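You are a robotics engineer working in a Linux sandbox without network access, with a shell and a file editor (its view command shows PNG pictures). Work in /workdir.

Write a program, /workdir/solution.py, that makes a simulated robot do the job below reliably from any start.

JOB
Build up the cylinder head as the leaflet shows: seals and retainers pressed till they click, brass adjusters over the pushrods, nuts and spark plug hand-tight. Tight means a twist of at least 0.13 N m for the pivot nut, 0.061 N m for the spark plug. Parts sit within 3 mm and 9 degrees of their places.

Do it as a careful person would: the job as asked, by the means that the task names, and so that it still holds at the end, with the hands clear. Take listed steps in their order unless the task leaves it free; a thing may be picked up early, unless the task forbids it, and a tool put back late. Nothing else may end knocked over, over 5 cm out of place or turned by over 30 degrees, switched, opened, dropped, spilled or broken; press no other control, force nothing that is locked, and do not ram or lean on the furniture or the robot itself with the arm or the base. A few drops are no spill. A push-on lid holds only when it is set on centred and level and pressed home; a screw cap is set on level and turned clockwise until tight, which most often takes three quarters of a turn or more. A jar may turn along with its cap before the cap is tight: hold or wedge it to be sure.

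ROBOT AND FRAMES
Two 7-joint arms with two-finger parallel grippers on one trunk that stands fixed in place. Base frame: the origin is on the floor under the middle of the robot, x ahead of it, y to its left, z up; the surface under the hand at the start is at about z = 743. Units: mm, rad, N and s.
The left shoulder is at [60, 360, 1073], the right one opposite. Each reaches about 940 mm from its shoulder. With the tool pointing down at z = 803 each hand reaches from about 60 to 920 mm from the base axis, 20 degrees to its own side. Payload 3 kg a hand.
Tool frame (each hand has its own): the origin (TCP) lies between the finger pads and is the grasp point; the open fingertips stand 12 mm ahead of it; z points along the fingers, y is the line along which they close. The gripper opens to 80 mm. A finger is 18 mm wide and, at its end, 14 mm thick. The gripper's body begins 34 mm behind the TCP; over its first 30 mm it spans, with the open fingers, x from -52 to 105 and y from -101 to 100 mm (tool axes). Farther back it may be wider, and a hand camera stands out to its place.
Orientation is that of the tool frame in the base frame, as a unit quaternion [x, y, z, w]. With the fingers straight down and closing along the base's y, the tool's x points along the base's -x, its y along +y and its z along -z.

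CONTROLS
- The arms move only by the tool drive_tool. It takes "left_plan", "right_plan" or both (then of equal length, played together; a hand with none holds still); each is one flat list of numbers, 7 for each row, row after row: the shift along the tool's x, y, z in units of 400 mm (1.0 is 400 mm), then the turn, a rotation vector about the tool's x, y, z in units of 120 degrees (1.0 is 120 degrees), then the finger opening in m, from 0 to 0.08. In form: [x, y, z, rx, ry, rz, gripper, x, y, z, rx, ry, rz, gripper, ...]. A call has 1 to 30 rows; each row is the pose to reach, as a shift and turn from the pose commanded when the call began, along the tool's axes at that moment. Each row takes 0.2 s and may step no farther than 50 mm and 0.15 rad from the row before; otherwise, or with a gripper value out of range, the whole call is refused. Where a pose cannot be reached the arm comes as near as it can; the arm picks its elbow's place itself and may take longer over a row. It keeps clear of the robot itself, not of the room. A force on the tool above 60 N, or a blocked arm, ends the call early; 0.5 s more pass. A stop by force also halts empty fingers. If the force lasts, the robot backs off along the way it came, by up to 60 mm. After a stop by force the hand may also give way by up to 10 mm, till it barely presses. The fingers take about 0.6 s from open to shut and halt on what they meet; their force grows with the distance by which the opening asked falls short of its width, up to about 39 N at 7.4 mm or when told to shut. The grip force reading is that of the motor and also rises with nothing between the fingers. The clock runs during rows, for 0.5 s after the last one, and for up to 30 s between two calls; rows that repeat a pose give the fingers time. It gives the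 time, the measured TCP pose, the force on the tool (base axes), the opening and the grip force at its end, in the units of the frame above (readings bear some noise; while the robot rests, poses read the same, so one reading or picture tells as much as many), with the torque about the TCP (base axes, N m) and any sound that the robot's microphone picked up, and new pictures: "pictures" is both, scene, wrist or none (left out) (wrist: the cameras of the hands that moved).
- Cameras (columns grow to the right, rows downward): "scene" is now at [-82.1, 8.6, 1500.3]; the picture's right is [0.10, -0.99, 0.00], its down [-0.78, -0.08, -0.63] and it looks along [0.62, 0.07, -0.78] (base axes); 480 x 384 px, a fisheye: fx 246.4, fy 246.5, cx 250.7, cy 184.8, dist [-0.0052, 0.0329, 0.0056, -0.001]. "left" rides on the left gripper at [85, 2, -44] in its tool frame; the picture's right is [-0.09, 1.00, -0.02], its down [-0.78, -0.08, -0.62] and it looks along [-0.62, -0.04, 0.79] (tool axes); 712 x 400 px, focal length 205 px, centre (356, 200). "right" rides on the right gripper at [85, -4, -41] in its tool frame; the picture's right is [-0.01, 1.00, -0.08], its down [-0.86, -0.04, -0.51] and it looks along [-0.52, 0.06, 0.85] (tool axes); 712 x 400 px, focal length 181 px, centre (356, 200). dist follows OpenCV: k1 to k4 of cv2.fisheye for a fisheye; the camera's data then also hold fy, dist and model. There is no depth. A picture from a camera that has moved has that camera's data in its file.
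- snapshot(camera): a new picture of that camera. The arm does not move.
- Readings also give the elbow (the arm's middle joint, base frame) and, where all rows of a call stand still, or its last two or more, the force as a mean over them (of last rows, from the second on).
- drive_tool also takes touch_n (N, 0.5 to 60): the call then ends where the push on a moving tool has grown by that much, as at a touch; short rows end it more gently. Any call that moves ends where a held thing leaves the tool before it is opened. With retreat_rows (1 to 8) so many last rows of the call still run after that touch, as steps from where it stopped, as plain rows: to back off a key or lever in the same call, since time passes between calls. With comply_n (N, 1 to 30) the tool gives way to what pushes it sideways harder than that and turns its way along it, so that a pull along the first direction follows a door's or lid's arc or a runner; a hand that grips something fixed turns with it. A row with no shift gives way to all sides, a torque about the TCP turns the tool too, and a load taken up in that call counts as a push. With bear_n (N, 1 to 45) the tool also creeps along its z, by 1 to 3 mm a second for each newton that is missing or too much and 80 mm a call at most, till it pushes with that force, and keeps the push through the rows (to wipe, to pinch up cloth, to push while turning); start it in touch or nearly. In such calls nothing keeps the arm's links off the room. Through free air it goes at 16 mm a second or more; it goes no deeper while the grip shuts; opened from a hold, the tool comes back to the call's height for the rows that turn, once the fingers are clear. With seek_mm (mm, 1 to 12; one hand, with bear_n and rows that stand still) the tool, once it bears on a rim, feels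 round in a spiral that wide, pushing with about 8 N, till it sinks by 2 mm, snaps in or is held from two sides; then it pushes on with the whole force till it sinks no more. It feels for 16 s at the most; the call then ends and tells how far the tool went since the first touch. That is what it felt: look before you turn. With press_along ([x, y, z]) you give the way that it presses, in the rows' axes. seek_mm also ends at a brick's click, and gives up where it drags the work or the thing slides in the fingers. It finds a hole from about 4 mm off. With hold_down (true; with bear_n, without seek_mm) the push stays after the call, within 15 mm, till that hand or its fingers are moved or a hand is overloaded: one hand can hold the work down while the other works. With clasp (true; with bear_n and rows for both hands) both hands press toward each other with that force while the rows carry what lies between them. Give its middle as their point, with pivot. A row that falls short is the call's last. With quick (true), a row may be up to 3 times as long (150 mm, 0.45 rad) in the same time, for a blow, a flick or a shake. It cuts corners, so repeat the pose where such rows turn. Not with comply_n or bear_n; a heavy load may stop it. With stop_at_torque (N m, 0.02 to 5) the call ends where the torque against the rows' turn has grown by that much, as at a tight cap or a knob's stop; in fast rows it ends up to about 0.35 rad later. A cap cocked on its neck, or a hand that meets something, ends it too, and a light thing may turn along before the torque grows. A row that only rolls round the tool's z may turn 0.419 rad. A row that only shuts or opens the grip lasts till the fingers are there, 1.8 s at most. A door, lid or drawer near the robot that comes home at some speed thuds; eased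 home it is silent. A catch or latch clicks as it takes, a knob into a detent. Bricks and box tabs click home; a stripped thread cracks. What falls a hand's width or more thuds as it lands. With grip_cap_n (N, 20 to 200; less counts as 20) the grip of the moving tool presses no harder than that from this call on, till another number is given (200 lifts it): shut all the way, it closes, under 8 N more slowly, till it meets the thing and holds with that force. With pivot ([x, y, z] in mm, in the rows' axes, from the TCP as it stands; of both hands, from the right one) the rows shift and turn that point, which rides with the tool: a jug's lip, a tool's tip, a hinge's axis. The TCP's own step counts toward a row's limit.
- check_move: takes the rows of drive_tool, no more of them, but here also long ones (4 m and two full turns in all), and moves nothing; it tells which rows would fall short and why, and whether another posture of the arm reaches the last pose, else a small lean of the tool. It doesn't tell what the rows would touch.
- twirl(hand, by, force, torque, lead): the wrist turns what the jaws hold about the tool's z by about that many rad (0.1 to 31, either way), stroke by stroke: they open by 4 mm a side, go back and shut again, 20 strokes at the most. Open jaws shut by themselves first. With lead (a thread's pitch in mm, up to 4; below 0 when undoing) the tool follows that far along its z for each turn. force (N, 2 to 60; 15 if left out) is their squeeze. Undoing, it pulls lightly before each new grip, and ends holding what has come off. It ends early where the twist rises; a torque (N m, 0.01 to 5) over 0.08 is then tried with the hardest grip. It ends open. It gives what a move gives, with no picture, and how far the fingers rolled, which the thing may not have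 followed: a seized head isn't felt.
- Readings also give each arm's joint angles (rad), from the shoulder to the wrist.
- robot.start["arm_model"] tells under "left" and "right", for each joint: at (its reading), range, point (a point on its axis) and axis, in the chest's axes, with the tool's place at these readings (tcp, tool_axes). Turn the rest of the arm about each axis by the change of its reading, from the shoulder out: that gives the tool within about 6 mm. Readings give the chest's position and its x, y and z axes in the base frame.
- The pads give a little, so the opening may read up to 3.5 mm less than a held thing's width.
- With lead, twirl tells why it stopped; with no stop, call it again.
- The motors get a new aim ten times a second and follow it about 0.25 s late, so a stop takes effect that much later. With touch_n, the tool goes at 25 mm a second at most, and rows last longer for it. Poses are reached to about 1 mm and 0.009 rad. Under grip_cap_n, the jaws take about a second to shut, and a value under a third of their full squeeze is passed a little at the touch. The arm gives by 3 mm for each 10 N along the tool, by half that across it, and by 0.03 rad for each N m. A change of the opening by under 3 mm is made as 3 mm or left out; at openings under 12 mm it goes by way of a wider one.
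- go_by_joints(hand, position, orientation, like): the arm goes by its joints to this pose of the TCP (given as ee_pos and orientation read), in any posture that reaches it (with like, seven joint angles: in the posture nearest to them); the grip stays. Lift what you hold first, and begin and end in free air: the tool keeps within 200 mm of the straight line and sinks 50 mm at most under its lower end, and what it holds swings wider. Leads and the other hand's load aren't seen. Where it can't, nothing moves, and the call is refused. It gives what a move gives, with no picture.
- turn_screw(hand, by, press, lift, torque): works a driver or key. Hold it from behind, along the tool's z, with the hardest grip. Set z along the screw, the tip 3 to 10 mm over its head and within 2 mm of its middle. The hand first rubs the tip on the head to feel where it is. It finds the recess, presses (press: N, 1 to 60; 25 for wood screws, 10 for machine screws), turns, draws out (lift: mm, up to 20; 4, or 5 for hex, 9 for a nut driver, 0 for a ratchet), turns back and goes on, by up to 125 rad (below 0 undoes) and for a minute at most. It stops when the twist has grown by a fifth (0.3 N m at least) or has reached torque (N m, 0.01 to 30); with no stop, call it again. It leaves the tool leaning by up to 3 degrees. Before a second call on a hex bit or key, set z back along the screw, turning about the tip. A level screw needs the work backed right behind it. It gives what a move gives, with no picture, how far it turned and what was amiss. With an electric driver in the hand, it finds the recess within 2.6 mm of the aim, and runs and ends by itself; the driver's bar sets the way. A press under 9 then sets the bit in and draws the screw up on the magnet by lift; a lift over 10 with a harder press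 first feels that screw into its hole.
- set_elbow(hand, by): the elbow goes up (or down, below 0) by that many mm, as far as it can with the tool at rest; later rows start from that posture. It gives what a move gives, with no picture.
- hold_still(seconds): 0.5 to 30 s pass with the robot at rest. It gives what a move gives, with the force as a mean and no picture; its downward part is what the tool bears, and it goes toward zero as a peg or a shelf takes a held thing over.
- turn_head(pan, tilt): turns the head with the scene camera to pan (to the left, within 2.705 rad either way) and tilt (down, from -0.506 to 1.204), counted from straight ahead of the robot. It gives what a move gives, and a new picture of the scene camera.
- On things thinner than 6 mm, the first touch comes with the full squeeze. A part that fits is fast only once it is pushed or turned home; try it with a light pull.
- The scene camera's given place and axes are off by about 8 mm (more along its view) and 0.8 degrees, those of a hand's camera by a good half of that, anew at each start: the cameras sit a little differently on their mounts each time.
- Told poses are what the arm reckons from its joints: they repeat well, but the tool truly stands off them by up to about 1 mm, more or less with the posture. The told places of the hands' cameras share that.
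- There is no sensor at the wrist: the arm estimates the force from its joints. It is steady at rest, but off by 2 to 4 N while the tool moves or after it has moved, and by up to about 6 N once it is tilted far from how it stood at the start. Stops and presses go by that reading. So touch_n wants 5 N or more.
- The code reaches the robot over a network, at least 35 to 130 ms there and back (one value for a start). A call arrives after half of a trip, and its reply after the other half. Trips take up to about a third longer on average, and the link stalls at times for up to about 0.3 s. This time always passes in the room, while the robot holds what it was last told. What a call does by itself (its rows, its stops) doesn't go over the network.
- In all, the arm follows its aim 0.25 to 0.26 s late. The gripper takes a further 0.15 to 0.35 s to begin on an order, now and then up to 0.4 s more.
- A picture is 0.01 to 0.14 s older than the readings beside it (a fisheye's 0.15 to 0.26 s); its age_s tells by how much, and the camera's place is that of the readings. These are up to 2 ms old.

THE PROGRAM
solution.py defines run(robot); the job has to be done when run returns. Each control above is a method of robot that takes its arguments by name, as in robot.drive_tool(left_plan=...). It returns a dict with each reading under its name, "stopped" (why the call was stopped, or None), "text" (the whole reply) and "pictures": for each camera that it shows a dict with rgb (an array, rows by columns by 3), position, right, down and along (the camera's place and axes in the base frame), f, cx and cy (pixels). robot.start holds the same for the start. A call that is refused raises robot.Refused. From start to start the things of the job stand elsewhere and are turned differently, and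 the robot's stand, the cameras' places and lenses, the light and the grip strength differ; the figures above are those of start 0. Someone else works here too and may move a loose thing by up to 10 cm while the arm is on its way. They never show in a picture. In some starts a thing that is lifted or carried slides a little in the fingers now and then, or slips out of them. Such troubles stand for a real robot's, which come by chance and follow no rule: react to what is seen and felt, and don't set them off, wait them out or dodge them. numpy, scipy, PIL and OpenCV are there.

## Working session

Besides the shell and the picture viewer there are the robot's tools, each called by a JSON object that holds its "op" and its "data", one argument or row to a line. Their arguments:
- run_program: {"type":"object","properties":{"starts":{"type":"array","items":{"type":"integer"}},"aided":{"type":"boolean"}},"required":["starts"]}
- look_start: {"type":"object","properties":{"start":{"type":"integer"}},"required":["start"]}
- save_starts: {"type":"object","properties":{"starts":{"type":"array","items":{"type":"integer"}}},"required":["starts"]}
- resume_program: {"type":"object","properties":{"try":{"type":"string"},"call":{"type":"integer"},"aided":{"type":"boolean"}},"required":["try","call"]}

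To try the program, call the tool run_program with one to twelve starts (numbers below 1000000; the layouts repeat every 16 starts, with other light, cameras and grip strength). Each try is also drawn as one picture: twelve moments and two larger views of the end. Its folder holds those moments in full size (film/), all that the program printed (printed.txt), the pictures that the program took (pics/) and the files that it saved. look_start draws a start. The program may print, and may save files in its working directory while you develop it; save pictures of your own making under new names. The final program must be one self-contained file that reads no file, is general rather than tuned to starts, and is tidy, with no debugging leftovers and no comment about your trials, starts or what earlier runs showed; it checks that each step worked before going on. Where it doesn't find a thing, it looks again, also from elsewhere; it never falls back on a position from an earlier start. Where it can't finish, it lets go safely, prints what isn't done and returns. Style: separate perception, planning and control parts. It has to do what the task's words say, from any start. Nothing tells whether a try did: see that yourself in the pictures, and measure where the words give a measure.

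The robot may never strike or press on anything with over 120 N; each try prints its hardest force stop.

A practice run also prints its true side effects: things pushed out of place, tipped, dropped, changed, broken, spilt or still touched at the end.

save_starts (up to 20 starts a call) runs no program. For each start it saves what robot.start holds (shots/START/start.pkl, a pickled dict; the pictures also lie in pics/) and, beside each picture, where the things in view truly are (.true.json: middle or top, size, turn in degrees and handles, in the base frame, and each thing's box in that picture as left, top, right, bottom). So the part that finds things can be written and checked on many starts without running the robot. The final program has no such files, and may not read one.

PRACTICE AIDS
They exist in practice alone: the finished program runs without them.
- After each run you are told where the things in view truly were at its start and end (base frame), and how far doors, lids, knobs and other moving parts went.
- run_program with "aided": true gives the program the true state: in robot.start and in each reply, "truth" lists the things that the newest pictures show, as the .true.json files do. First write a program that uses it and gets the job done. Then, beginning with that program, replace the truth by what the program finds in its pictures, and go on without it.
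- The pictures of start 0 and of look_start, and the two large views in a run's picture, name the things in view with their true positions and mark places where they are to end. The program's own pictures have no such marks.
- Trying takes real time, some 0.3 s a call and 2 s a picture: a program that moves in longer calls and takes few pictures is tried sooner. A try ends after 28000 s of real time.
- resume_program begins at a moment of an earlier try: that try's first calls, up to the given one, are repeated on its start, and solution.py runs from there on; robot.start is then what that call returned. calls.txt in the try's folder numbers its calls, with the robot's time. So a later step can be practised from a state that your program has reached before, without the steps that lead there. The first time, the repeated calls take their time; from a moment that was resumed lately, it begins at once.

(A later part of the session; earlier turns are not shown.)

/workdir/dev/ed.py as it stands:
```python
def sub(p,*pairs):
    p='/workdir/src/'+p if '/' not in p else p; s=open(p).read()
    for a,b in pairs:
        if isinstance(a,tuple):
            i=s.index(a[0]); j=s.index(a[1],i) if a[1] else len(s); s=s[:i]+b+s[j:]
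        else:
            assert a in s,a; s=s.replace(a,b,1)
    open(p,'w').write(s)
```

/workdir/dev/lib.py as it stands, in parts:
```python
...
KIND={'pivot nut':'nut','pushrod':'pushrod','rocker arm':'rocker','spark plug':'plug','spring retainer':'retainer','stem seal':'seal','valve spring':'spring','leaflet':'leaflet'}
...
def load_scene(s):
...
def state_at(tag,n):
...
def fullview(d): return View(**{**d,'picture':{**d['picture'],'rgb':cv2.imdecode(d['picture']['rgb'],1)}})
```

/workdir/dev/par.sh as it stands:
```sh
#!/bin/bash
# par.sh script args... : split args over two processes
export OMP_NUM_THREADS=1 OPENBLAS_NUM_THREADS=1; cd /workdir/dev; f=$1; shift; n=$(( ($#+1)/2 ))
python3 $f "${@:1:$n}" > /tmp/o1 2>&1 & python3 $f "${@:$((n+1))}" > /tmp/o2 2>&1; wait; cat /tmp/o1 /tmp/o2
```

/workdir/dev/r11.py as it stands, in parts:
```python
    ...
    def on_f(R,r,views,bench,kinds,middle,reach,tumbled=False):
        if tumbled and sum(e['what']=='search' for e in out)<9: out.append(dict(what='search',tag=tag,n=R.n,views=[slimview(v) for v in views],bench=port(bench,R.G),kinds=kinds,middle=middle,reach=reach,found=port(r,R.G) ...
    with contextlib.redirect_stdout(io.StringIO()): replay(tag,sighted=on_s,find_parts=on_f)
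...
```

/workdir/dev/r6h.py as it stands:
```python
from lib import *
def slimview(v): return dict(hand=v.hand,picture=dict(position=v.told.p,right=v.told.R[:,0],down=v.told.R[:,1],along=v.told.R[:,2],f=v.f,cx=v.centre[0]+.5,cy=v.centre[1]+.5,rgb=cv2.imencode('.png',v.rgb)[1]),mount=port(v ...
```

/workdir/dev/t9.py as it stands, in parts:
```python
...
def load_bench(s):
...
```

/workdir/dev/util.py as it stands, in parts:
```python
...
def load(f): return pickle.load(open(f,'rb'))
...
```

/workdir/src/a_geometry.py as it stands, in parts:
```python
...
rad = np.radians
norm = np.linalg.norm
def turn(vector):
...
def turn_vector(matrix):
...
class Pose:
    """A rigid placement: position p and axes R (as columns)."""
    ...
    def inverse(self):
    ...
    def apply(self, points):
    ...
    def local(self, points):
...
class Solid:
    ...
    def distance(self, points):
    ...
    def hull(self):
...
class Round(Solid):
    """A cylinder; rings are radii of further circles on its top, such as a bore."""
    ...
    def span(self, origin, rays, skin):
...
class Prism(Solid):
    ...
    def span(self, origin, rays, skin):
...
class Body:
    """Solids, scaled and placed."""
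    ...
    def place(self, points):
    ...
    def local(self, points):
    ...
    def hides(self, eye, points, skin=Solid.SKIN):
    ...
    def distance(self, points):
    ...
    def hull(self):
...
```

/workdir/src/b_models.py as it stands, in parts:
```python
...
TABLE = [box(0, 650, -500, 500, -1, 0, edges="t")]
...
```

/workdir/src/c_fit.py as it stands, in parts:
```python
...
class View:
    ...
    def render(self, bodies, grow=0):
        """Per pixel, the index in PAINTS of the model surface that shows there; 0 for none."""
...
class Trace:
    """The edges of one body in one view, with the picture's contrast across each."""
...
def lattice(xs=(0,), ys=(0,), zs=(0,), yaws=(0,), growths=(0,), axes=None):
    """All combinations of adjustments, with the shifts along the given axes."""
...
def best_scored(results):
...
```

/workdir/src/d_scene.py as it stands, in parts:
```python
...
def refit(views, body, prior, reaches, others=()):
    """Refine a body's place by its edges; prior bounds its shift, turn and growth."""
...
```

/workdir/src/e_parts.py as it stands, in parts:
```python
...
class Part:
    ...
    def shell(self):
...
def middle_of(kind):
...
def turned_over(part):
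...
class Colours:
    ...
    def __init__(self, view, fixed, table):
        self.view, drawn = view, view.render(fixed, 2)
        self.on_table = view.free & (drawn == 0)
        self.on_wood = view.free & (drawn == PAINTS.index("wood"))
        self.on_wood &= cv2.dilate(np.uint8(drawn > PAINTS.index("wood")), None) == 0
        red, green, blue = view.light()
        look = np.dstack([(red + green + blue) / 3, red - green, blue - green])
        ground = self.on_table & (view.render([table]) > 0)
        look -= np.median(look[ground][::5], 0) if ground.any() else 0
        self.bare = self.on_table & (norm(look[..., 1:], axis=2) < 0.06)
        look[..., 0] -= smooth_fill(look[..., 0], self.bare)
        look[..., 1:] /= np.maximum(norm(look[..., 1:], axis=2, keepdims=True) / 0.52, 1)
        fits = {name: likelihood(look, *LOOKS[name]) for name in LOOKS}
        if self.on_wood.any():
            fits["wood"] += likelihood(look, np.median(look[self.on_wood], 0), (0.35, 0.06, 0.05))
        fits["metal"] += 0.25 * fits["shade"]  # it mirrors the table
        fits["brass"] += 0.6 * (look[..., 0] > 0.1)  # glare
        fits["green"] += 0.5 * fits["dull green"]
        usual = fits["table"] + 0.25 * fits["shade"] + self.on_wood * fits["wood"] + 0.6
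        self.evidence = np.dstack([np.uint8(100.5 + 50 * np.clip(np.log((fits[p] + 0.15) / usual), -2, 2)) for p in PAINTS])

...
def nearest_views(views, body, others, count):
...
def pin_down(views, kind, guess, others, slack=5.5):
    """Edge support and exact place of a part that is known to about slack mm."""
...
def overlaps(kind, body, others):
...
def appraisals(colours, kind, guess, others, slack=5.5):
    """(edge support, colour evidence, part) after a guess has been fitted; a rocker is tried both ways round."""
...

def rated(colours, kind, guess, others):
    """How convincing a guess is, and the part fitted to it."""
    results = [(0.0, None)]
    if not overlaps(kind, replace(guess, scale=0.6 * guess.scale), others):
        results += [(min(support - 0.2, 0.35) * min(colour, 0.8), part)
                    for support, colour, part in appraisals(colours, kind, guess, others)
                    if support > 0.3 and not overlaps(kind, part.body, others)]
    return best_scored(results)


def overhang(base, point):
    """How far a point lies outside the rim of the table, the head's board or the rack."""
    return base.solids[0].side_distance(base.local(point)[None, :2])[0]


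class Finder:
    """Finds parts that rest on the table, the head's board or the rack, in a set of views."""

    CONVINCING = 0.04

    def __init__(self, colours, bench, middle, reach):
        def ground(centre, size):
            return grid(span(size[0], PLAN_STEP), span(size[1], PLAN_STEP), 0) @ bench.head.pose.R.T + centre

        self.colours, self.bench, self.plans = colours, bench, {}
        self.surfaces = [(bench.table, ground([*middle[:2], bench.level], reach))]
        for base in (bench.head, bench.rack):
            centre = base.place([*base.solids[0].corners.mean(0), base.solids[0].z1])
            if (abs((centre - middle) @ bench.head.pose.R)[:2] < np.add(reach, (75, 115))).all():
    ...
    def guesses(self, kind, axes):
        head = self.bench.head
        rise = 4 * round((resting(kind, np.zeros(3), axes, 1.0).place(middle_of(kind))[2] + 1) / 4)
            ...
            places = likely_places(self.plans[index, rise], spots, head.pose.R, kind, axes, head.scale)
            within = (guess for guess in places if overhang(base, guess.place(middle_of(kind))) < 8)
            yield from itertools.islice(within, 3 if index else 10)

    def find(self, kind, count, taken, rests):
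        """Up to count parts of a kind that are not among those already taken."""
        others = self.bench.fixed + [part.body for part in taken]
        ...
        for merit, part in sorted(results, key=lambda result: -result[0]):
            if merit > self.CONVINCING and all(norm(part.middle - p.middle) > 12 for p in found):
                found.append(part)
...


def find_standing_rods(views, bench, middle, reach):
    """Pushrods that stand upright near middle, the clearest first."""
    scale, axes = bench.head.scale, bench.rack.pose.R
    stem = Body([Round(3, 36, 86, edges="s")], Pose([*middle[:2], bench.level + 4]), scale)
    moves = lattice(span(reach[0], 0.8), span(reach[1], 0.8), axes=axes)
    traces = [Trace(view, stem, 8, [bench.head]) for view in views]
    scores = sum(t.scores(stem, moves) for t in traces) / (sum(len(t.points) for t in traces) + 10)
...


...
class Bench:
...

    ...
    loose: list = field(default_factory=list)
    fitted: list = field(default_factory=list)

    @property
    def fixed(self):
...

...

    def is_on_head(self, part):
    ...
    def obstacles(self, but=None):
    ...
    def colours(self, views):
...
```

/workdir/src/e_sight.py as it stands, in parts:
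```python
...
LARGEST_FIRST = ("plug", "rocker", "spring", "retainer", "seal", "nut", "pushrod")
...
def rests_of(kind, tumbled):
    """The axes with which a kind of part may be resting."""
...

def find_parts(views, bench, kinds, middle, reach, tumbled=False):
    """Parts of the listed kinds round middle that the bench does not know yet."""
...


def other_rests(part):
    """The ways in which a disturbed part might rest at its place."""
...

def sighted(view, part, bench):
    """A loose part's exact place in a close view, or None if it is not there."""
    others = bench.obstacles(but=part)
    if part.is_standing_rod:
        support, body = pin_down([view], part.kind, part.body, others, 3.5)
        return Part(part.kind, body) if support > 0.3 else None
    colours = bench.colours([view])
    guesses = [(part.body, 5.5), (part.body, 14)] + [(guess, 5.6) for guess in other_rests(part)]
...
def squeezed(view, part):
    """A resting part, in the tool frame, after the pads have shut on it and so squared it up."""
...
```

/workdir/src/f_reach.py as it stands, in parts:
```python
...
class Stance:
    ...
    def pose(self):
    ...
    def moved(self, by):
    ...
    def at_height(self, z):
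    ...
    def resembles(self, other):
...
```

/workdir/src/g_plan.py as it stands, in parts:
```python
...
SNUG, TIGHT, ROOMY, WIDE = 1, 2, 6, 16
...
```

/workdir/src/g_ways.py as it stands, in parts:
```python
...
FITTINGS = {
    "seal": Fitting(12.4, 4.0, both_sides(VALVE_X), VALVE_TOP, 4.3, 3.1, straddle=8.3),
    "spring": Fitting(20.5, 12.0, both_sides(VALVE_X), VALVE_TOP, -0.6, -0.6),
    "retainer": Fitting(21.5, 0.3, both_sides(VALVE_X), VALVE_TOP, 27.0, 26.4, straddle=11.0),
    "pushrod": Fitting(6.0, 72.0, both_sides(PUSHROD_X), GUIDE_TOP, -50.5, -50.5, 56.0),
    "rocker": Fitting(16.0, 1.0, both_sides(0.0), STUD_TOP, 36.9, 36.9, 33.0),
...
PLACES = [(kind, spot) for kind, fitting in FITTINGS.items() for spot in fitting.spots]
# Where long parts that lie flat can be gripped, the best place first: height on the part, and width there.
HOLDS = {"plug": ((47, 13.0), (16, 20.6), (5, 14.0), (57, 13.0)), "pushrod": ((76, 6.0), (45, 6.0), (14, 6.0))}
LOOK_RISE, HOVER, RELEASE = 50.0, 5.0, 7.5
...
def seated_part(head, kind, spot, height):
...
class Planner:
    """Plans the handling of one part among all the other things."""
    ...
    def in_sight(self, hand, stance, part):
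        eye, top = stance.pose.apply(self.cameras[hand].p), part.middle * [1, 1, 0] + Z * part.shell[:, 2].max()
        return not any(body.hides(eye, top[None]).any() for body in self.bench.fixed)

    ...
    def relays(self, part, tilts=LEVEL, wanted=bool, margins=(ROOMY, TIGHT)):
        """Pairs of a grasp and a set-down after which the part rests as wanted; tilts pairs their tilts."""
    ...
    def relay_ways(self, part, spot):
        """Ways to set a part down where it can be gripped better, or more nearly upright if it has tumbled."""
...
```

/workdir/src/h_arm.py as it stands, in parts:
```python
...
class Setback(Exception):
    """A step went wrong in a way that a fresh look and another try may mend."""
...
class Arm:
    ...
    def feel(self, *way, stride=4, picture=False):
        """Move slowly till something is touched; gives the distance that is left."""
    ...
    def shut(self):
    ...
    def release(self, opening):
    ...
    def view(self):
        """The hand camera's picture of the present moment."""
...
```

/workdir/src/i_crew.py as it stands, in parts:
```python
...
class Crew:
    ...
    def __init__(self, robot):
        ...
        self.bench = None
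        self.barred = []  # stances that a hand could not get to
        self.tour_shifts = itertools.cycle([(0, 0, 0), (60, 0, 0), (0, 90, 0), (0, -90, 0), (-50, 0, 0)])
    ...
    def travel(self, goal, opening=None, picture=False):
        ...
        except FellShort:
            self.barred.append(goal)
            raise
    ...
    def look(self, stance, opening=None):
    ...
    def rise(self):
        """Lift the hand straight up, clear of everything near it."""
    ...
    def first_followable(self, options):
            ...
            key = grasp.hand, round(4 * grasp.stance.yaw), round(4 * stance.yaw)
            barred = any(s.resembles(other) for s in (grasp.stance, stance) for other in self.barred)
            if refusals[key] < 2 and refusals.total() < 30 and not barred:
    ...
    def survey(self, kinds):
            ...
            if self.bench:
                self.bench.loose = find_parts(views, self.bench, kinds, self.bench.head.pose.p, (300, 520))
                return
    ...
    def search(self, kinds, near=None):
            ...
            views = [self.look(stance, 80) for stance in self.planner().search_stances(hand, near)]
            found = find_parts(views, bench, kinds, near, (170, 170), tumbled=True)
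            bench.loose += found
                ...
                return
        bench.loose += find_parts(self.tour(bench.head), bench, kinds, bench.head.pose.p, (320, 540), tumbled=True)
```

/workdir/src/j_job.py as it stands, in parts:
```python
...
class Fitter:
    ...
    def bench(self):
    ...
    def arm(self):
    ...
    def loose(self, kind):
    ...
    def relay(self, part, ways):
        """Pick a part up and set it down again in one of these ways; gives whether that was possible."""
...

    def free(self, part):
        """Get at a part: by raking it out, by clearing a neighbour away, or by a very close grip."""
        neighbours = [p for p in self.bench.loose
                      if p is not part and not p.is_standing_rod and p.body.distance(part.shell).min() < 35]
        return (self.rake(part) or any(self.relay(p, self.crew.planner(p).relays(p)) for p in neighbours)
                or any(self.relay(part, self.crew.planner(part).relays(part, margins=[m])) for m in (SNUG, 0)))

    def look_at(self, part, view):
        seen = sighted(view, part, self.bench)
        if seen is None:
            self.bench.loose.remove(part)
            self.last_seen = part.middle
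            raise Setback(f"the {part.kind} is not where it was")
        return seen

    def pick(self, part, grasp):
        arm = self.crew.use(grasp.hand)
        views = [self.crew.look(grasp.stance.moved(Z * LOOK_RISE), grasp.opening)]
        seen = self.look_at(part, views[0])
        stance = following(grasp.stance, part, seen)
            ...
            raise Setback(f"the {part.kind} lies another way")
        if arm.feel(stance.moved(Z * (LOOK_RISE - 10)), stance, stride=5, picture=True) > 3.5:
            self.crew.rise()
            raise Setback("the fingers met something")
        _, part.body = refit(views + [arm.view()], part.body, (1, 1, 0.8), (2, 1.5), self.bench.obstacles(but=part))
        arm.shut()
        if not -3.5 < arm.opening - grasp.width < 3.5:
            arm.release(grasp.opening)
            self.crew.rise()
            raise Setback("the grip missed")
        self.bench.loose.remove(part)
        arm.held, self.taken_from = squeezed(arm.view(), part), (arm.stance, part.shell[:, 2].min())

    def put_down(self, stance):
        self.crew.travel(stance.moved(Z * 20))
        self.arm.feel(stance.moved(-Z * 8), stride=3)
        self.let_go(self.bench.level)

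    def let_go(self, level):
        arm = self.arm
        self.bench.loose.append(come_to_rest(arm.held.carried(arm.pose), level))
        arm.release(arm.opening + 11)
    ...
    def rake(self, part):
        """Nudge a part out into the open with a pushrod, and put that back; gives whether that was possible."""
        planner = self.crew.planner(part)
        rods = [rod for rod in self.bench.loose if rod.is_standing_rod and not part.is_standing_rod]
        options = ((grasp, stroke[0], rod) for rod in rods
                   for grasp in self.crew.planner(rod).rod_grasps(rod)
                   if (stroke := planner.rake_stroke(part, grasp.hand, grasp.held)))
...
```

View /workdir/v/a.png

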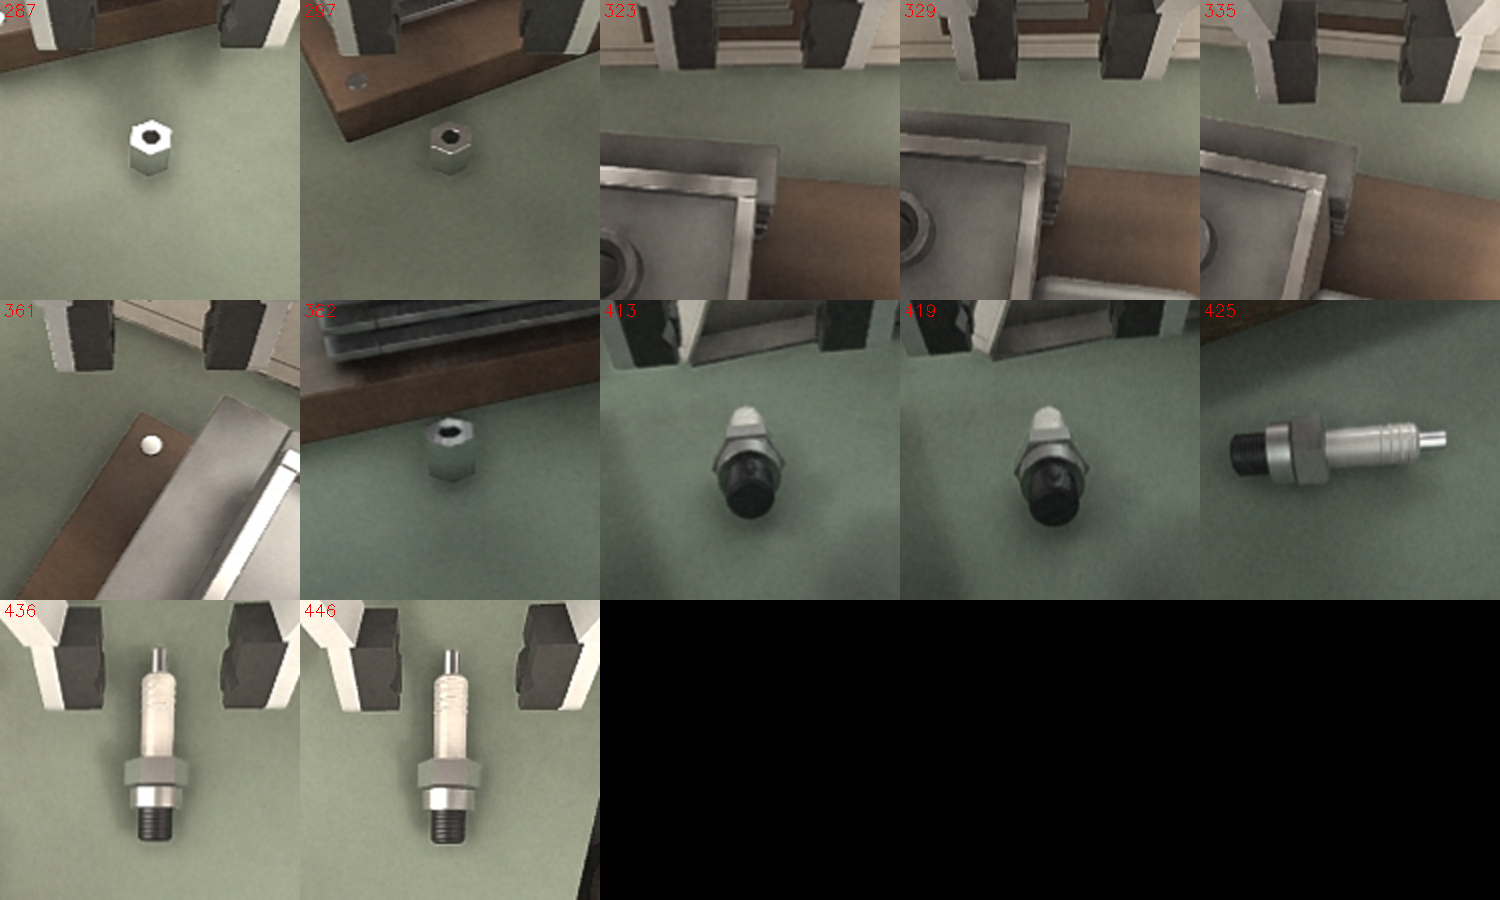

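```bash
cd /workdir/dev && sed -i "s/<9: out.append/<14: out.append/" r11.py && ./par.sh r11.py 021_start91 021_start85 021_start88 021_start89 021_start53 021_start81; cat > r24.py <<'E'
from lib import *
import lib
_r=rated; LOG=[]
def rated2(colours,kind,guess,others):
    out=_r(colours,kind,guess,others)
    if out[1] is not None:
        s,c,_=max(appraisals(colours,kind,guess,others),key=lambda a:a[0]); near=nearest_views([c.view for c in colours],out[1].body,others,5)
        LOG.append((out[0],s,c,out[1],[round(Trace(v,out[1].body,2,others).shown,1) for v in near]))
    return out
lib.rated=rated2
for tag in sys.argv[1:]:
  for e in load(f'/workdir/keep/ev_d{tag}.pkl'):
    if e['what']!='search' or (os.environ.get('K') and os.environ['K'] not in e['kinds']): continue
    V=[fullview(v) for v in e['views']]; b=e['bench']; LOG.clear()
    F=find_parts(V,b,e['kinds'],e['middle'],e['reach'],True)
    off=lambda p:min([norm(t['centre']-p.middle) for t in e['truth'] if KIND.get(t['name'])==p.kind]+[999])
    L=sorted(LOG,key=lambda l:-l[0]); tr=[l for l in L if off(l[3])<8][:1]; fa=[l for l in L if off(l[3])>25][:1]
    f=lambda l:'%.3f s%.2f c%.2f up%.0f %s %s'%(l[0],l[1],l[2],l[3].uprightness,b.head.local(l[3].middle).round().astype(int),np.array(l[4]))
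    if not tr or (fa and fa[0][0]>.03) or tr[0][0]<.07: print(tag,e['n'],len(V),e['kinds'],'TRUE',*map(f,tr),'| FALSE',*map(f,fa))
E
./par.sh r24.py 021_start91 021_start85 021_start88 021_start89 021_start53 77 78 79 80 82 84 86 88 90
```

```text
021_start91 192 3 ['pushrod'] TRUE 0.240 s0.64 c0.69 up0 [  -4 -207  -79] [1. 1. 1.] | FALSE 0.114 s0.43 c0.50 up0 [ 58  -3 -61] [0. 0.]
021_start91 294 3 ['nut'] TRUE 0.116 s0.73 c0.33 up1 [-106   39  -76] [1. 1. 1.] | FALSE 0.128 s0.59 c0.37 up0 [ 82 -48 -57] [0.3]
021_start91 357 12 ['nut'] TRUE 0.080 s0.67 c0.23 up1 [-107   39  -76] [1. 1. 1. 1. 1.] | FALSE 0.090 s0.36 c0.56 up0 [ 59  85 -57] [1.  0.9 0.9 0.9 0.9]
021_start91 364 3 ['nut'] TRUE | FALSE
021_start85 133 3 ['retainer'] TRUE 0.225 s0.78 c0.64 up1 [ -65 -146  -78] [1.  1.  0.9] | FALSE 0.279 s0.70 c0.80 up1 [ 75 -38 -60] [0.6]
021_start85 142 3 ['pushrod'] TRUE 0.227 s0.80 c0.65 up0 [ 100 -256  -79] [1.  0.8 0.8] | FALSE 0.260 s0.81 c0.74 up0 [ 70  32 -61] [0.3]
021_start85 205 3 ['retainer'] TRUE 0.280 s0.72 c0.87 up1 [ -65 -147  -79] [1.  0.7] | FALSE 0.069 s0.38 c0.38 up0 [  19 -323  -40] [1.]
021_start85 280 12 ['pushrod'] TRUE 0.231 s0.65 c0.66 up0 [ 100 -256  -79] [0.8 0.8 0.8 1.  0.8] | FALSE 0.159 s0.40 c0.97 up0 [252 503 -81] [0.9 1.  1.  1.  1. ]
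021_start88 129 3 ['retainer'] TRUE 0.268 s0.65 c0.77 up1 [-129   56  -79] [1. 1. 1.] | FALSE 0.068 s0.43 c0.30 up0 [-263  230  -72] [1.]
021_start89 143 3 ['retainer'] TRUE 0.189 s0.75 c0.54 up1 [-137  -43  -78] [1. 1. 1.] | FALSE 0.034 s0.31 c0.31 up0 [-266  102  -72] [1. 1.]
021_start89 183 2 ['pushrod'] TRUE 0.243 s0.64 c0.69 up0 [ -11 -268  -79] [1. 1.] | FALSE 0.128 s0.39 c0.69 up0 [ 67 -42 -61] [0.4]
021_start53 217 12 ['retainer'] TRUE 0.279 s0.76 c0.80 up1 [ 90 -19 -78] [1.  1.  0.8] | FALSE 0.094 s0.37 c0.54 up0 [ 74 -40 -54] [1.  0.9 0.4]
77 26 3 ['seal'] TRUE 0.280 s0.63 c0.84 up1 [ 15 186 -77] [1. 1. 1.] | FALSE 0.208 s0.56 c0.59 up1 [ 75  48 -59] [0.7]
77 220 12 ['retainer'] TRUE | FALSE
80 273 3 ['nut'] TRUE 0.153 s0.57 c0.44 up1 [ 49 165 -76] [1. 1. 1.] | FALSE 0.280 s0.61 c0.82 up0 [-50 -98 -57] [0.3]
80 310 3 ['nut'] TRUE | FALSE
84 274 3 ['nut'] TRUE 0.171 s0.75 c0.49 up1 [-98 103 -76] [1. 1. 1.] | FALSE 0.148 s0.39 c0.78 up1 [ 51  93 -58] [0.9 0.9 0.6]
86 204 12 ['retainer'] TRUE 0.159 s0.52 c0.50 up0 [-100   23  -72] [1. 1. 1. 1. 1.] | FALSE 0.063 s0.35 c0.42 up0 [-268  329  -72] [1. 1. 1. 1. 1.]
88 209 3 ['retainer'] TRUE 0.269 s0.63 c0.77 up1 [-193   79  -79] [1. 1. 1.] | FALSE 0.105 s0.45 c0.42 up0 [-264  231  -72] [1.]
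```

```bash
cd /workdir/dev && cat > x.py <<'E'
from ed import sub
sub('e_parts.py',
("""        self.on_table = view.free & (drawn == 0)
""","""        self.on_table = view.free & (drawn == 0) & (view.render([table]) > 0)
"""),
("""        ground = self.on_table & (view.render([table]) > 0)
        look -= np.median(look[ground][::5], 0) if ground.any() else 0
""","""        look -= np.median(look[self.on_table][::5], 0) if self.on_table.any() else 0
"""),
("guess.place(middle_of(kind))) < 8)","guess.place(middle_of(kind))) < 4)"))
E
python3 x.py; cat > r25.py <<'E'
from lib import *
import lib
from t9 import load_bench
_r=rated; LOG=[]; OUT=[]
def rated2(colours,kind,guess,others):
    out=_r(colours,kind,guess,others)
    if not overlaps(kind, replace(guess, scale=0.6 * guess.scale), others):
      for s,c,p in appraisals(colours,kind,guess,others):
        if not overlaps(kind,p.body,others):
            near=nearest_views([k.view for k in colours],guess,others,5)
            LOG.append((kind,s,c,sum(Trace(v,p.body,2,others).shown for v in near),p.middle,p.uprightness))
    return out
lib.rated=rated2
def add(tag,b,T,n):
    for k,s,c,v,m,u in LOG: OUT.append((tag,n,k,s,c,v,min([norm(p-m) for kk,p in T if kk==k]+[999]),b.head.local(m).round(),u))
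    LOG.clear()
for tag in sys.argv[1:]:
  if tag[0]=='S':
    s=int(tag[1:]); b,_=load_bench(s); V=load_scene(s)[0]; T=[(p.kind,p.middle) for p in b.loose]; b.loose=[]
    find_parts(V,b,[k for k,_ in PLACES],b.head.pose.p,(300,520)); add(tag,b,T,0); continue
  for e in load(f'/workdir/keep/ev_d{tag}.pkl'):
    if e['what']!='search': continue
    V=[fullview(v) for v in e['views']]; b=e['bench']; b.table=Body(TABLE,Pose(b.head.pose.at_height(b.level).apply([-250,-16,0]),b.head.pose.R))
    find_parts(V,b,e['kinds'],e['middle'],e['reach'],True); add(tag,b,[(KIND.get(t['name']),np.array(t['centre'])) for t in e['truth']],e['n'])
pickle.dump(OUT,open(f'/tmp/cand_{sys.argv[1]}.pkl','wb'))
E
rm -f /tmp/cand_*; time ./par.sh r25.py 021_start91 021_start85 021_start88 021_start89 021_start53 S0 S3 S4 S5 S7 S8 S9 77 78 79 80 82 84 86 88 90 S10 S11 S12 S13 S14 S18 S33 S38
```

```text
real	2m27.450s
user	4m21.646s
sys	0m1.167s
```

```bash
cd /workdir/dev && cat > r26.py <<'E'
from lib import *
C=sum((load(f) for f in glob.glob('/tmp/cand_*')),[])
G={}
for c in C: G.setdefault(c[:3],[]).append(c)
def test(name,m,show=0):
    rows=[];lone=[]
    for k,L in G.items():
        T=[]
        for c in sorted([c for c in L if c[6]<8],key=lambda c:-m(*c[3:6])):
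            if all(norm(c[7]-t[7])>15 for t in T): T.append(c)
        F=max([c for c in L if c[6]>25],key=lambda c:m(*c[3:6]),default=None); f=m(*F[3:6]) if F else 0
        if T: rows.append((m(*T[-1][3:6]),f,T[-1],F))
        else: lone.append(f)
    t=np.array([r[0] for r in rows]); f=np.array([r[1] for r in rows]+lone)
    print(name,'true low',np.sort(t)[:6],'false high',np.sort(f)[::-1][:8],'ratio',np.sort([r[1]/max(r[0],1e-6) for r in rows])[::-1][:5])
    fm=lambda c:'%s %d %s s%.2f c%.2f v%.1f %s'%(*c[:6],c[7])
    for r in sorted(rows,key=lambda r:r[0])[:show]: print('  T',fm(r[2]))
    for r in sorted(rows,key=lambda r:-r[1])[:show]: print('  F',fm(r[3]))
test('old',lambda s,c,v:(s>.3)*min(s-.2,.35)*min(c,.8))
test('new',lambda s,c,v:np.clip(s-.3,0,.3)*np.clip(c,0,.8)*min(v/2,1)**2)
test('new2',lambda s,c,v:np.clip(s-.3,0,.3)*np.clip(c,0,.45)*min(v/2,1)**2,8)
E
python3 r26.py
```

```text
old true low [0.    0.08  0.102 0.105 0.108 0.108] false high [0.28  0.279 0.26  0.153 0.146 0.128 0.127 0.114] ratio [1.837 1.241 1.144 1.123 1.105]
new true low [0.    0.039 0.045 0.066 0.069 0.07 ] false high [0.073 0.055 0.04  0.034 0.021 0.007 0.006 0.005] ratio [0.499 0.377 0.371 0.166 0.11 ]
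new2 true low [0.    0.027 0.034 0.046 0.05  0.053] false high [0.041 0.033 0.032 0.028 0.012 0.007 0.006 0.003] ratio [0.402 0.306 0.244 0.239 0.09 ]
  T 021_start91 364 nut s0.28 c0.27 v3.0 [-109.   40.  -76.]
  T 88 91 spring s0.36 c0.63 v3.0 [-134.  190.  -70.]
  T 77 164 retainer s0.37 c0.60 v2.8 [-99. 192. -72.]
  T 77 256 retainer s0.40 c0.75 v4.8 [-99. 193. -71.]
  T S0 0 plug s0.41 c0.67 v5.0 [-181. -231.  -72.]
  T S12 0 nut s0.42 c0.56 v4.5 [  36. -360.  -76.]
  T S12 0 plug s0.42 c0.71 v5.0 [-211. -170.  -73.]
  T 021_start88 336 plug s0.43 c0.80 v3.0 [ -55. -232.  -73.]
  F 021_start85 280 pushrod s0.39 c0.93 v5.0 [335. 503. -81.]
  F 021_start53 217 retainer s0.37 c0.54 v2.3 [ 74. -40. -54.]
  F 84 274 nut s0.39 c0.77 v1.8 [ 51.  93. -58.]
  F 021_start91 357 nut s0.36 c0.56 v4.5 [ 59.  85. -57.]
  F 021_start85 133 retainer s0.60 c0.79 v0.6 [ 78. -42. -53.]
  F 021_start85 205 retainer s0.38 c0.38 v1.0 [  19. -323.  -40.]
  F S9 0 plug s0.34 c0.18 v5.0 [-119.  271.  -72.]
  F 80 273 nut s0.61 c0.82 v0.3 [-50. -98. -57.]
```

```bash
cd /workdir/dev && cat > x.py <<'E'
from ed import sub
sub('e_parts.py',
(('''def rated(colours''','''def overhang('''),'''def rated(colours, kind, guess, others):
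    """How convincing a guess is, from 0 to 1, and the part fitted to it."""
    results = [(0.0, None)]
    if not overlaps(kind, replace(guess, scale=0.6 * guess.scale), others):
        near = nearest_views([c.view for c in colours], guess, others, 3)
        in_view = min(sum(Trace(view, guess, 2, others).shown for view in near) / 2, 1) ** 2
        results += [(in_view * np.clip([support / 0.3 - 1, colour / 0.45], 0, 1).prod(), part)
                    for support, colour, part in appraisals(colours, kind, guess, others)
                    if not overlaps(kind, part.body, others)]
    return best_scored(results)


'''),
("""    CONVINCING = 0.04

""",""),
("""    def find(self, kind, count, taken, rests):
""","""    def find(self, kind, count, taken, rests, convincing):
"""),
("merit > self.CONVINCING","merit > convincing"),
("""    fitted: list = field(default_factory=list)
""","""    fitted: list = field(default_factory=list)
    phantoms: list = field(default_factory=list)  # pushrods that seemed to stand where the fingers found none
"""))
sub('e_sight.py',
(("def find_parts(","def other_rests("),'''def find_parts(views, bench, kinds, tumbled, near=None):
    """Parts of the listed kinds that the bench does not know yet, near a point or all over the table.

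    Near a point more evidence is asked for, as the true part may not be there to outdo a look-alike.
    """
    middle, reach = (bench.table.hull.mean(0), (350, 520)) if near is None else (near, (170, 170))
    finder, found = Finder(bench.colours(views), bench, middle, reach), []
    if "pushrod" in kinds:
        known = bench.loose + bench.phantoms
        rods = [r for r in find_standing_rods(views, bench) if all(norm(r.middle - p.middle) > 12 for p in known)]
        found = rods[:kinds.count("pushrod")]
    for kind in LARGEST_FIRST:
        if count := kinds.count(kind) - sum(part.kind == kind for part in found):
            convincing = 0.14 if near is None else 0.33
            found += finder.find(kind, count, bench.loose + found, rests_of(kind, tumbled), convincing)
    return [replace(part, disturbed=tumbled) for part in found]


'''),
("""    if part.is_standing_rod:
        support, body = pin_down([view], part.kind, part.body, others, 3.5)
        return Part(part.kind, body) if support > 0.3 else None
""","""    if bench.is_on_head(part):
        return Part(part.kind, refit([view], part.body, (0.7, 0.7, 0.3), (2, 1.5), others)[1])
    if part.is_standing_rod:
        support, body = pin_down([view], part.kind, part.body, others, 3.5)
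        return Part(part.kind, body) if support > 0.25 else None
"""))
sub('e_parts.py',
('''def find_standing_rods(views, bench, middle, reach):
    """Pushrods that stand upright near middle, the clearest first."""
    scale, axes = bench.head.scale, bench.rack.pose.R
    stem = Body([Round(3, 36, 86, edges="s")], Pose([*middle[:2], bench.level + 4]), scale)
    moves = lattice(span(reach[0], 0.8), span(reach[1], 0.8), axes=axes)
''','''def find_standing_rods(views, bench):
    """Pushrods that stand upright in or beside the rack, the clearest first."""
    stem = Body([Round(3, 36, 86, edges="s")], Pose(bench.rack.pose.p).at_height(bench.level + 4), bench.head.scale)
    moves = lattice(span(45, 0.8), span(120, 0.8), axes=bench.rack.pose.R)
'''))
sub('i_crew.py',
("find_parts(views, self.bench, kinds, self.bench.head.pose.p, (300, 520))","find_parts(views, self.bench, kinds, tumbled=False)"),
("find_parts(views, bench, kinds, near, (170, 170), tumbled=True)","find_parts(views, bench, kinds, tumbled=True, near=near)"),
("bench, kinds, bench.head.pose.p, (320, 540), tumbled=True)","bench, kinds, tumbled=True)"))
sub('g_ways.py',
("return not any(body.hides(eye, top[None]).any() for body in self.bench.fixed)","return self.bench.is_on_head(part) or not any(body.hides(eye, top[None]).any() for body in self.bench.fixed)"),
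("(16, 20.6), (5, 14.0), (57, 13.0)","(18, 20.6), (57, 13.0), (8, 20.6)"))
E
python3 x.py; python3 calls.py 021_start53 150 176 | cut -c1-170; cat > r27.py <<'E'
from lib import *
b,cams=state_at('021_start53',161); pickle.dump((b,cams),open('/tmp/st53.pkl','wb'))
for p in b.loose: print(p.kind,b.head.local(p.middle).round(),p.lying)
E
python3 r27.py
```

```text
150 drive r 4 t343 671.0 -107.3 898.0 F 0 2 0 op 12.0    
151 drive r 3 t344 670.7 -108.1 898.5 F 0 1 -1 op 50.0 P   
152 check_move every row is in reach
153 drive r 13 t350 699.8 -404.8 873.8 F 0 2 -1 op 23.9 P   
154 drive r 14 t354 699.2 -404.6 823.2 F 0 1 0 op 23.9 P   
155 drive r 2 t355 699.2 -404.6 823.6 F 0 1 1 op 4.6 P   
156 drive r 14 t360 731.3 -293.0 926.2 F 0 1 -1 op 0.0    
157 drive r 4 t361 731.3 -293.0 926.2 F 0 1 -1 op 0.0    
158 drive r 6 t363 701.8 -289.1 908.2 F -1 -1 0 op 80.0 P   
159 drive r 14 t366 723.0 -321.6 907.7 F -1 1 -1 op 80.0 P   
160 drive r 22 t371 719.5 -265.6 908.5 F 0 1 -1 op 80.0 P   
161 drive r 11 t385 526.4 -413.2 983.2 F -1 1 0 op 80.0 P   
162 drive r 9 t387 761.9 -472.0 1053.0 F 0 1 0 op 80.0 P   
163 drive r 15 t391 777.3 -262.8 1053.2 F 1 0 1 op 80.0 P   
164 drive r 9 t393 642.4 -216.3 983.1 F -1 2 -1 op 80.0 P   
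165 drive r 9 t395 568.7 -156.7 983.0 F 0 1 0 op 80.0 P   
166 drive r 8 t398 671.5 -58.2 982.3 F 0 1 -1 op 80.0 P   
167 drive r 16 t402 329.8 -540.1 1110.3 F 0 1 0 op 80.0    
168 set_e r 0 t403 330.1 -539.3 1110.4 F 0 0 -1 op 80.0  by=250   
169 drive l 14 t406 600.9 181.9 983.7 F -1 0 0 op 79.6 P   
170 drive l 8 t409 784.2 196.2 1053.2 F -2 1 0 op 79.6 P   
171 drive l 15 t412 717.9 21.6 1054.0 F -1 -1 0 op 79.6 P   
172 drive l 9 t415 664.0 -37.4 983.5 F -1 -1 -1 op 79.6 P   
173 drive l 9 t417 578.2 -77.6 984.3 F 0 0 1 op 79.6 P   
174 drive l 8 t419 610.1 -156.8 983.6 F -1 -1 1 op 79.6 P   
175 drive l 13 t437 551.9 278.9 982.0 F -1 0 1 op 79.6 P   
176 drive l 9 t439 794.0 279.6 1052.0 F -1 -1 0 op 79.6 P   
pushrod [  43. -231.  -33.] False
plug [  -9. -121.  -54.] True
rocker [-193.  -52.  -74.] False
rocker [ -47. -230.  -74.] False
nut [-122. -162.  -76.] False
nut [ -10. -304.  -76.] False
pushrod [  80. -130.  -79.] True
```

```bash
cd /workdir/dev && cat > x.py <<'E'
from ed import sub
sub('j_job.py',
(('''    def free(self, part):
''','''    def pick(self, part, grasp):
'''),'''    def free(self, part):
        """Get at a part: by raking it out, by clearing a neighbour away, or by a very close grip."""
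        gaps = {p: p.body.distance(part.shell).min() for p in self.bench.loose if not (p is part or p.is_standing_rod)}
        close, farther = ([(p, (ROOMY, TIGHT)) for p in gaps if a <= gaps[p] < b] for a, b in ((-np.inf, 35), (35, 110)))
        moves = [*close, (part, [SNUG]), (part, [0]), *farther]
        return self.rake(part) or any(self.relay(p, self.crew.planner(p).relays(p, margins=m)) for p, m in moves)

    def forget(self, part):
        self.bench.loose.remove(part)
        self.last_seen = part.middle

    def look_at(self, part, view):
        seen = sighted(view, part, self.bench)
        if seen is None:
            self.forget(part)
            raise Setback(f"the {part.kind} is not where it was")
        return seen

'''),
(("""        if arm.feel(stance.moved(Z * (LOOK_RISE - 10))""","""    def put_down("""),'''        if arm.feel(stance.moved(Z * (LOOK_RISE - 10)), stance, stride=5, picture=True) > 3.5:
            self.abandon(part, grasp, "the fingers met something")
        _, part.body = refit(views + [arm.view()], part.body, (1, 1, 0.8), (2, 1.5), self.bench.obstacles(but=part))
        arm.shut()
        if abs(arm.opening - grasp.width) > 3.5:
            self.bench.phantoms += [part] if part.is_standing_rod and arm.opening < 1 else []
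            self.abandon(part, grasp, "the grip missed")
        self.bench.loose.remove(part)
        arm.held, self.taken_from = squeezed(arm.view(), part), (arm.stance, part.shell[:, 2].min())

    def abandon(self, part, grasp, reason):
        """Back out of a grasp that has failed; the part will be looked for afresh."""
        self.crew.failures.append(grasp.stance)
        if not self.bench.is_on_head(part):
            self.forget(part)
        self.arm.release(grasp.opening)
        self.crew.rise()
        raise Setback(reason)

'''),
("""        planner = self.crew.planner(part)
        rods = [rod for rod in self.bench.loose if rod.is_standing_rod and not part.is_standing_rod]
        options = ((grasp, stroke[0], rod) for rod in rods
""","""        if part.is_standing_rod or self.bench.is_on_head(part):
            return False
        planner = self.crew.planner(part)
        options = ((grasp, stroke[0], rod) for rod in self.bench.loose if rod.is_standing_rod
"""))
sub('i_crew.py',
("self.barred = []  # stances that a hand could not get to","self.failures = []  # stances that did not work; one that is listed twice is not tried again"),
("self.barred.append(goal)","self.failures += [goal, goal]"),
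("any(s.resembles(other) for s in (grasp.stance, stance) for other in self.barred)","any(sum(map(s.resembles, self.failures)) >= 2 for s in (grasp.stance, stance))"))
E
python3 x.py; cat > r21.py <<'E'
from lib import *
b,cams=load('/tmp/st92.pkl')
p=[p for p in b.loose if b.is_on_head(p)][0]
def t(p):
    P=Planner(b,cams,p,'left'); w=next(P.relay_ways(p,(0,0)),None); print(p.kind,b.head.local(p.middle),w and (w[0].hand,np.degrees([w[0].stance.yaw-P.facing,w[0].stance.tilt,w[1].tilt]),w[0].opening))
t(p)
b.loose.remove(p)
for k,spot in PLACES[1:]:
    f=seated_part(b.head,k,spot,FITTINGS[k].seated)
    if k in('retainer','nut'):
        q=turned_over(f); b.loose.append(q); t(q); b.loose.pop()
    b.fitted.append(f)
E
python3 r21.py; python3 calls.py 021_start91 335 362 | cut -c1-170 | tail -8
```

```text
seal [-26.   -22.     9.65] ('left', array([ 18.503, -18.   ,  45.   ]), np.float64(31.11522128301477))
retainer [-26.   22.   31.1] ('left', array([ -1.497, -18.   ,  45.   ]), np.float64(40.74010141813045))
retainer [-26.  -22.   31.1] ('left', array([38.503,  0.   ,  0.   ]), np.float64(40.74010141813045))
nut [-0. 22. 60.] ('left', array([  8.503, -18.   ,  45.   ]), np.float64(32.59597207303257))
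nut [  0. -22.  60.] ('left', array([  8.503, -18.   ,  45.   ]), np.float64(32.59597207303257))
355 drive r 9 t948 555.9 175.4 982.2 F 0 0 1 op 79.7 P   
356 drive r 9 t950 468.6 210.5 982.6 F 1 0 0 op 79.7 P   
357 drive r 8 t952 487.1 261.1 982.9 F -1 0 0 op 79.7 P   
358 drive r 21 t962 329.4 -539.4 1110.2 F 0 2 0 op 79.7    
359 set_e r 0 t964 330.1 -539.8 1111.2 F 0 0 1 op 79.7  by=250   
360 check_move every row is in reach
361 drive l 17 t968 706.0 295.9 819.9 F 0 0 0 op 24.0 P   
362 drive l 13 t972 669.8 285.6 910.4 F 1 2 1 op 79.9 P   
```

```bash
cd /workdir/dev && python3 - <<'E'
import pickle,numpy as np
L=pickle.load(open('/workdir/runs/021_start91/log.pkl','rb'))
for n in range(337,348):
    name,kw,r=L[n]
    if name=='check_move': continue
    h=kw.get('hand') or ('left' if 'left_plan' in kw else 'right'); print(n,name[:5],h[0],r[h+'_ee_pos'],np.round(r[h+'_joint angles'],2),[l for l in r['text'].split('\n') if 'short' in l or 'reach' in l][:1])
E
```

```text
337 drive l [742.9, 156.5, 843.9] [0.18 1.04 0.09 1.   0.18 1.44 0.59] []
338 drive l [467.0, 459.9, 982.4] [-0.1  -0.26 -0.14  2.61 -0.05  0.79 -0.  ] []
339 drive l [401.2, 544.8, 983.4] [-0.22 -0.37 -0.28  2.7  -0.15  0.81 -0.21] []
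340 drive l [633.1, 614.7, 1052.1] [-0.17  0.26 -0.27  1.78  0.07  1.11 -0.3 ] []
341 drive l [658.1, 405.5, 1053.0] [-0.07  0.17 -0.01  1.9  -0.    1.08 -1.47] []
342 drive l [524.7, 353.5, 983.4] [-0.02 -0.13  0.03  2.46  0.    0.8  -0.61] []
343 drive l [454.6, 290.8, 983.3] [-0.01 -0.32  0.19  2.66  0.08  0.81  0.28] []
344 drive l [561.9, 197.7, 983.2] [-0.02  0.05  0.33  2.25 -0.02  0.85  1.11] []
345 drive l [329.8, 540.1, 1109.3] [-0.24 -0.78 -0.29  2.64 -0.21  1.27 -0.39] []
346 drive r [501.0, -46.1, 983.9] [ 0.04  0.1   0.59  2.2  -0.08  0.85  0.5 ] []
347 set_e r [501.2, -46.4, 983.9] [ 0.04  0.1   0.59  2.2  -0.08  0.85  0.5 ] ['right hand out of reach, approached as far as the arm can: row 1']
```

```bash
cd /workdir/dev && python3 - <<'E'
from lib import *
L=load('/workdir/runs/021_start91/log.pkl')
P=lambda n:Pose(L[n][2]['left_ee_pos'],Rotation.from_quat(L[n][2]['left_orientation']).as_matrix())
for n in (335,336,337,338):
    v=np.reshape(L[n][1]['left_plan'],(-1,7))[-1]; prev=n-1 if L[n-1][0]!='check_move' else n-2
    goal=P(prev)@Pose(v[:3]*400,turn(v[3:6]*rad(120))); m=goal.inverse()@P(n)
    print(n,P(n).p,goal.p,turn_vector(m.R),L[n][2]['left_ft_force'],L[n][2]['left_torque'],str(L[n][2]['stopped'])[:250])
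E
```

```text
335 [745.5 155.3 820.7] [745.418 155.506 820.77 ] [-0.     0.002  0.001] [0.1, 0.0, -0.3] [0.07, 0.01, 0.22] None
336 [742.9 156.5 817.2] [738.6   157.351 770.667] [-0.003 -0.005  0.014] [-0.5, 1.2, -1.0] [-0.02, -0.1, 0.1] stopped in row 5 (left hand): the force on the tool changed by as much as was asked; the commanded pose now lies on the row's line, as far along as the tool got
337 [742.9 156.5 843.9] [742.762 156.529 844.49 ] [ 0.    -0.002  0.   ] [0.9, -0.2, -1.0] [0.05, 0.12, 0.15] None
338 [467.  459.9 982.4] [468.173 461.343 981.221] [ 0.003  0.001 -0.01 ] [1.4, 1.6, -0.6] [-0.15, 0.19, 0.14] None
```

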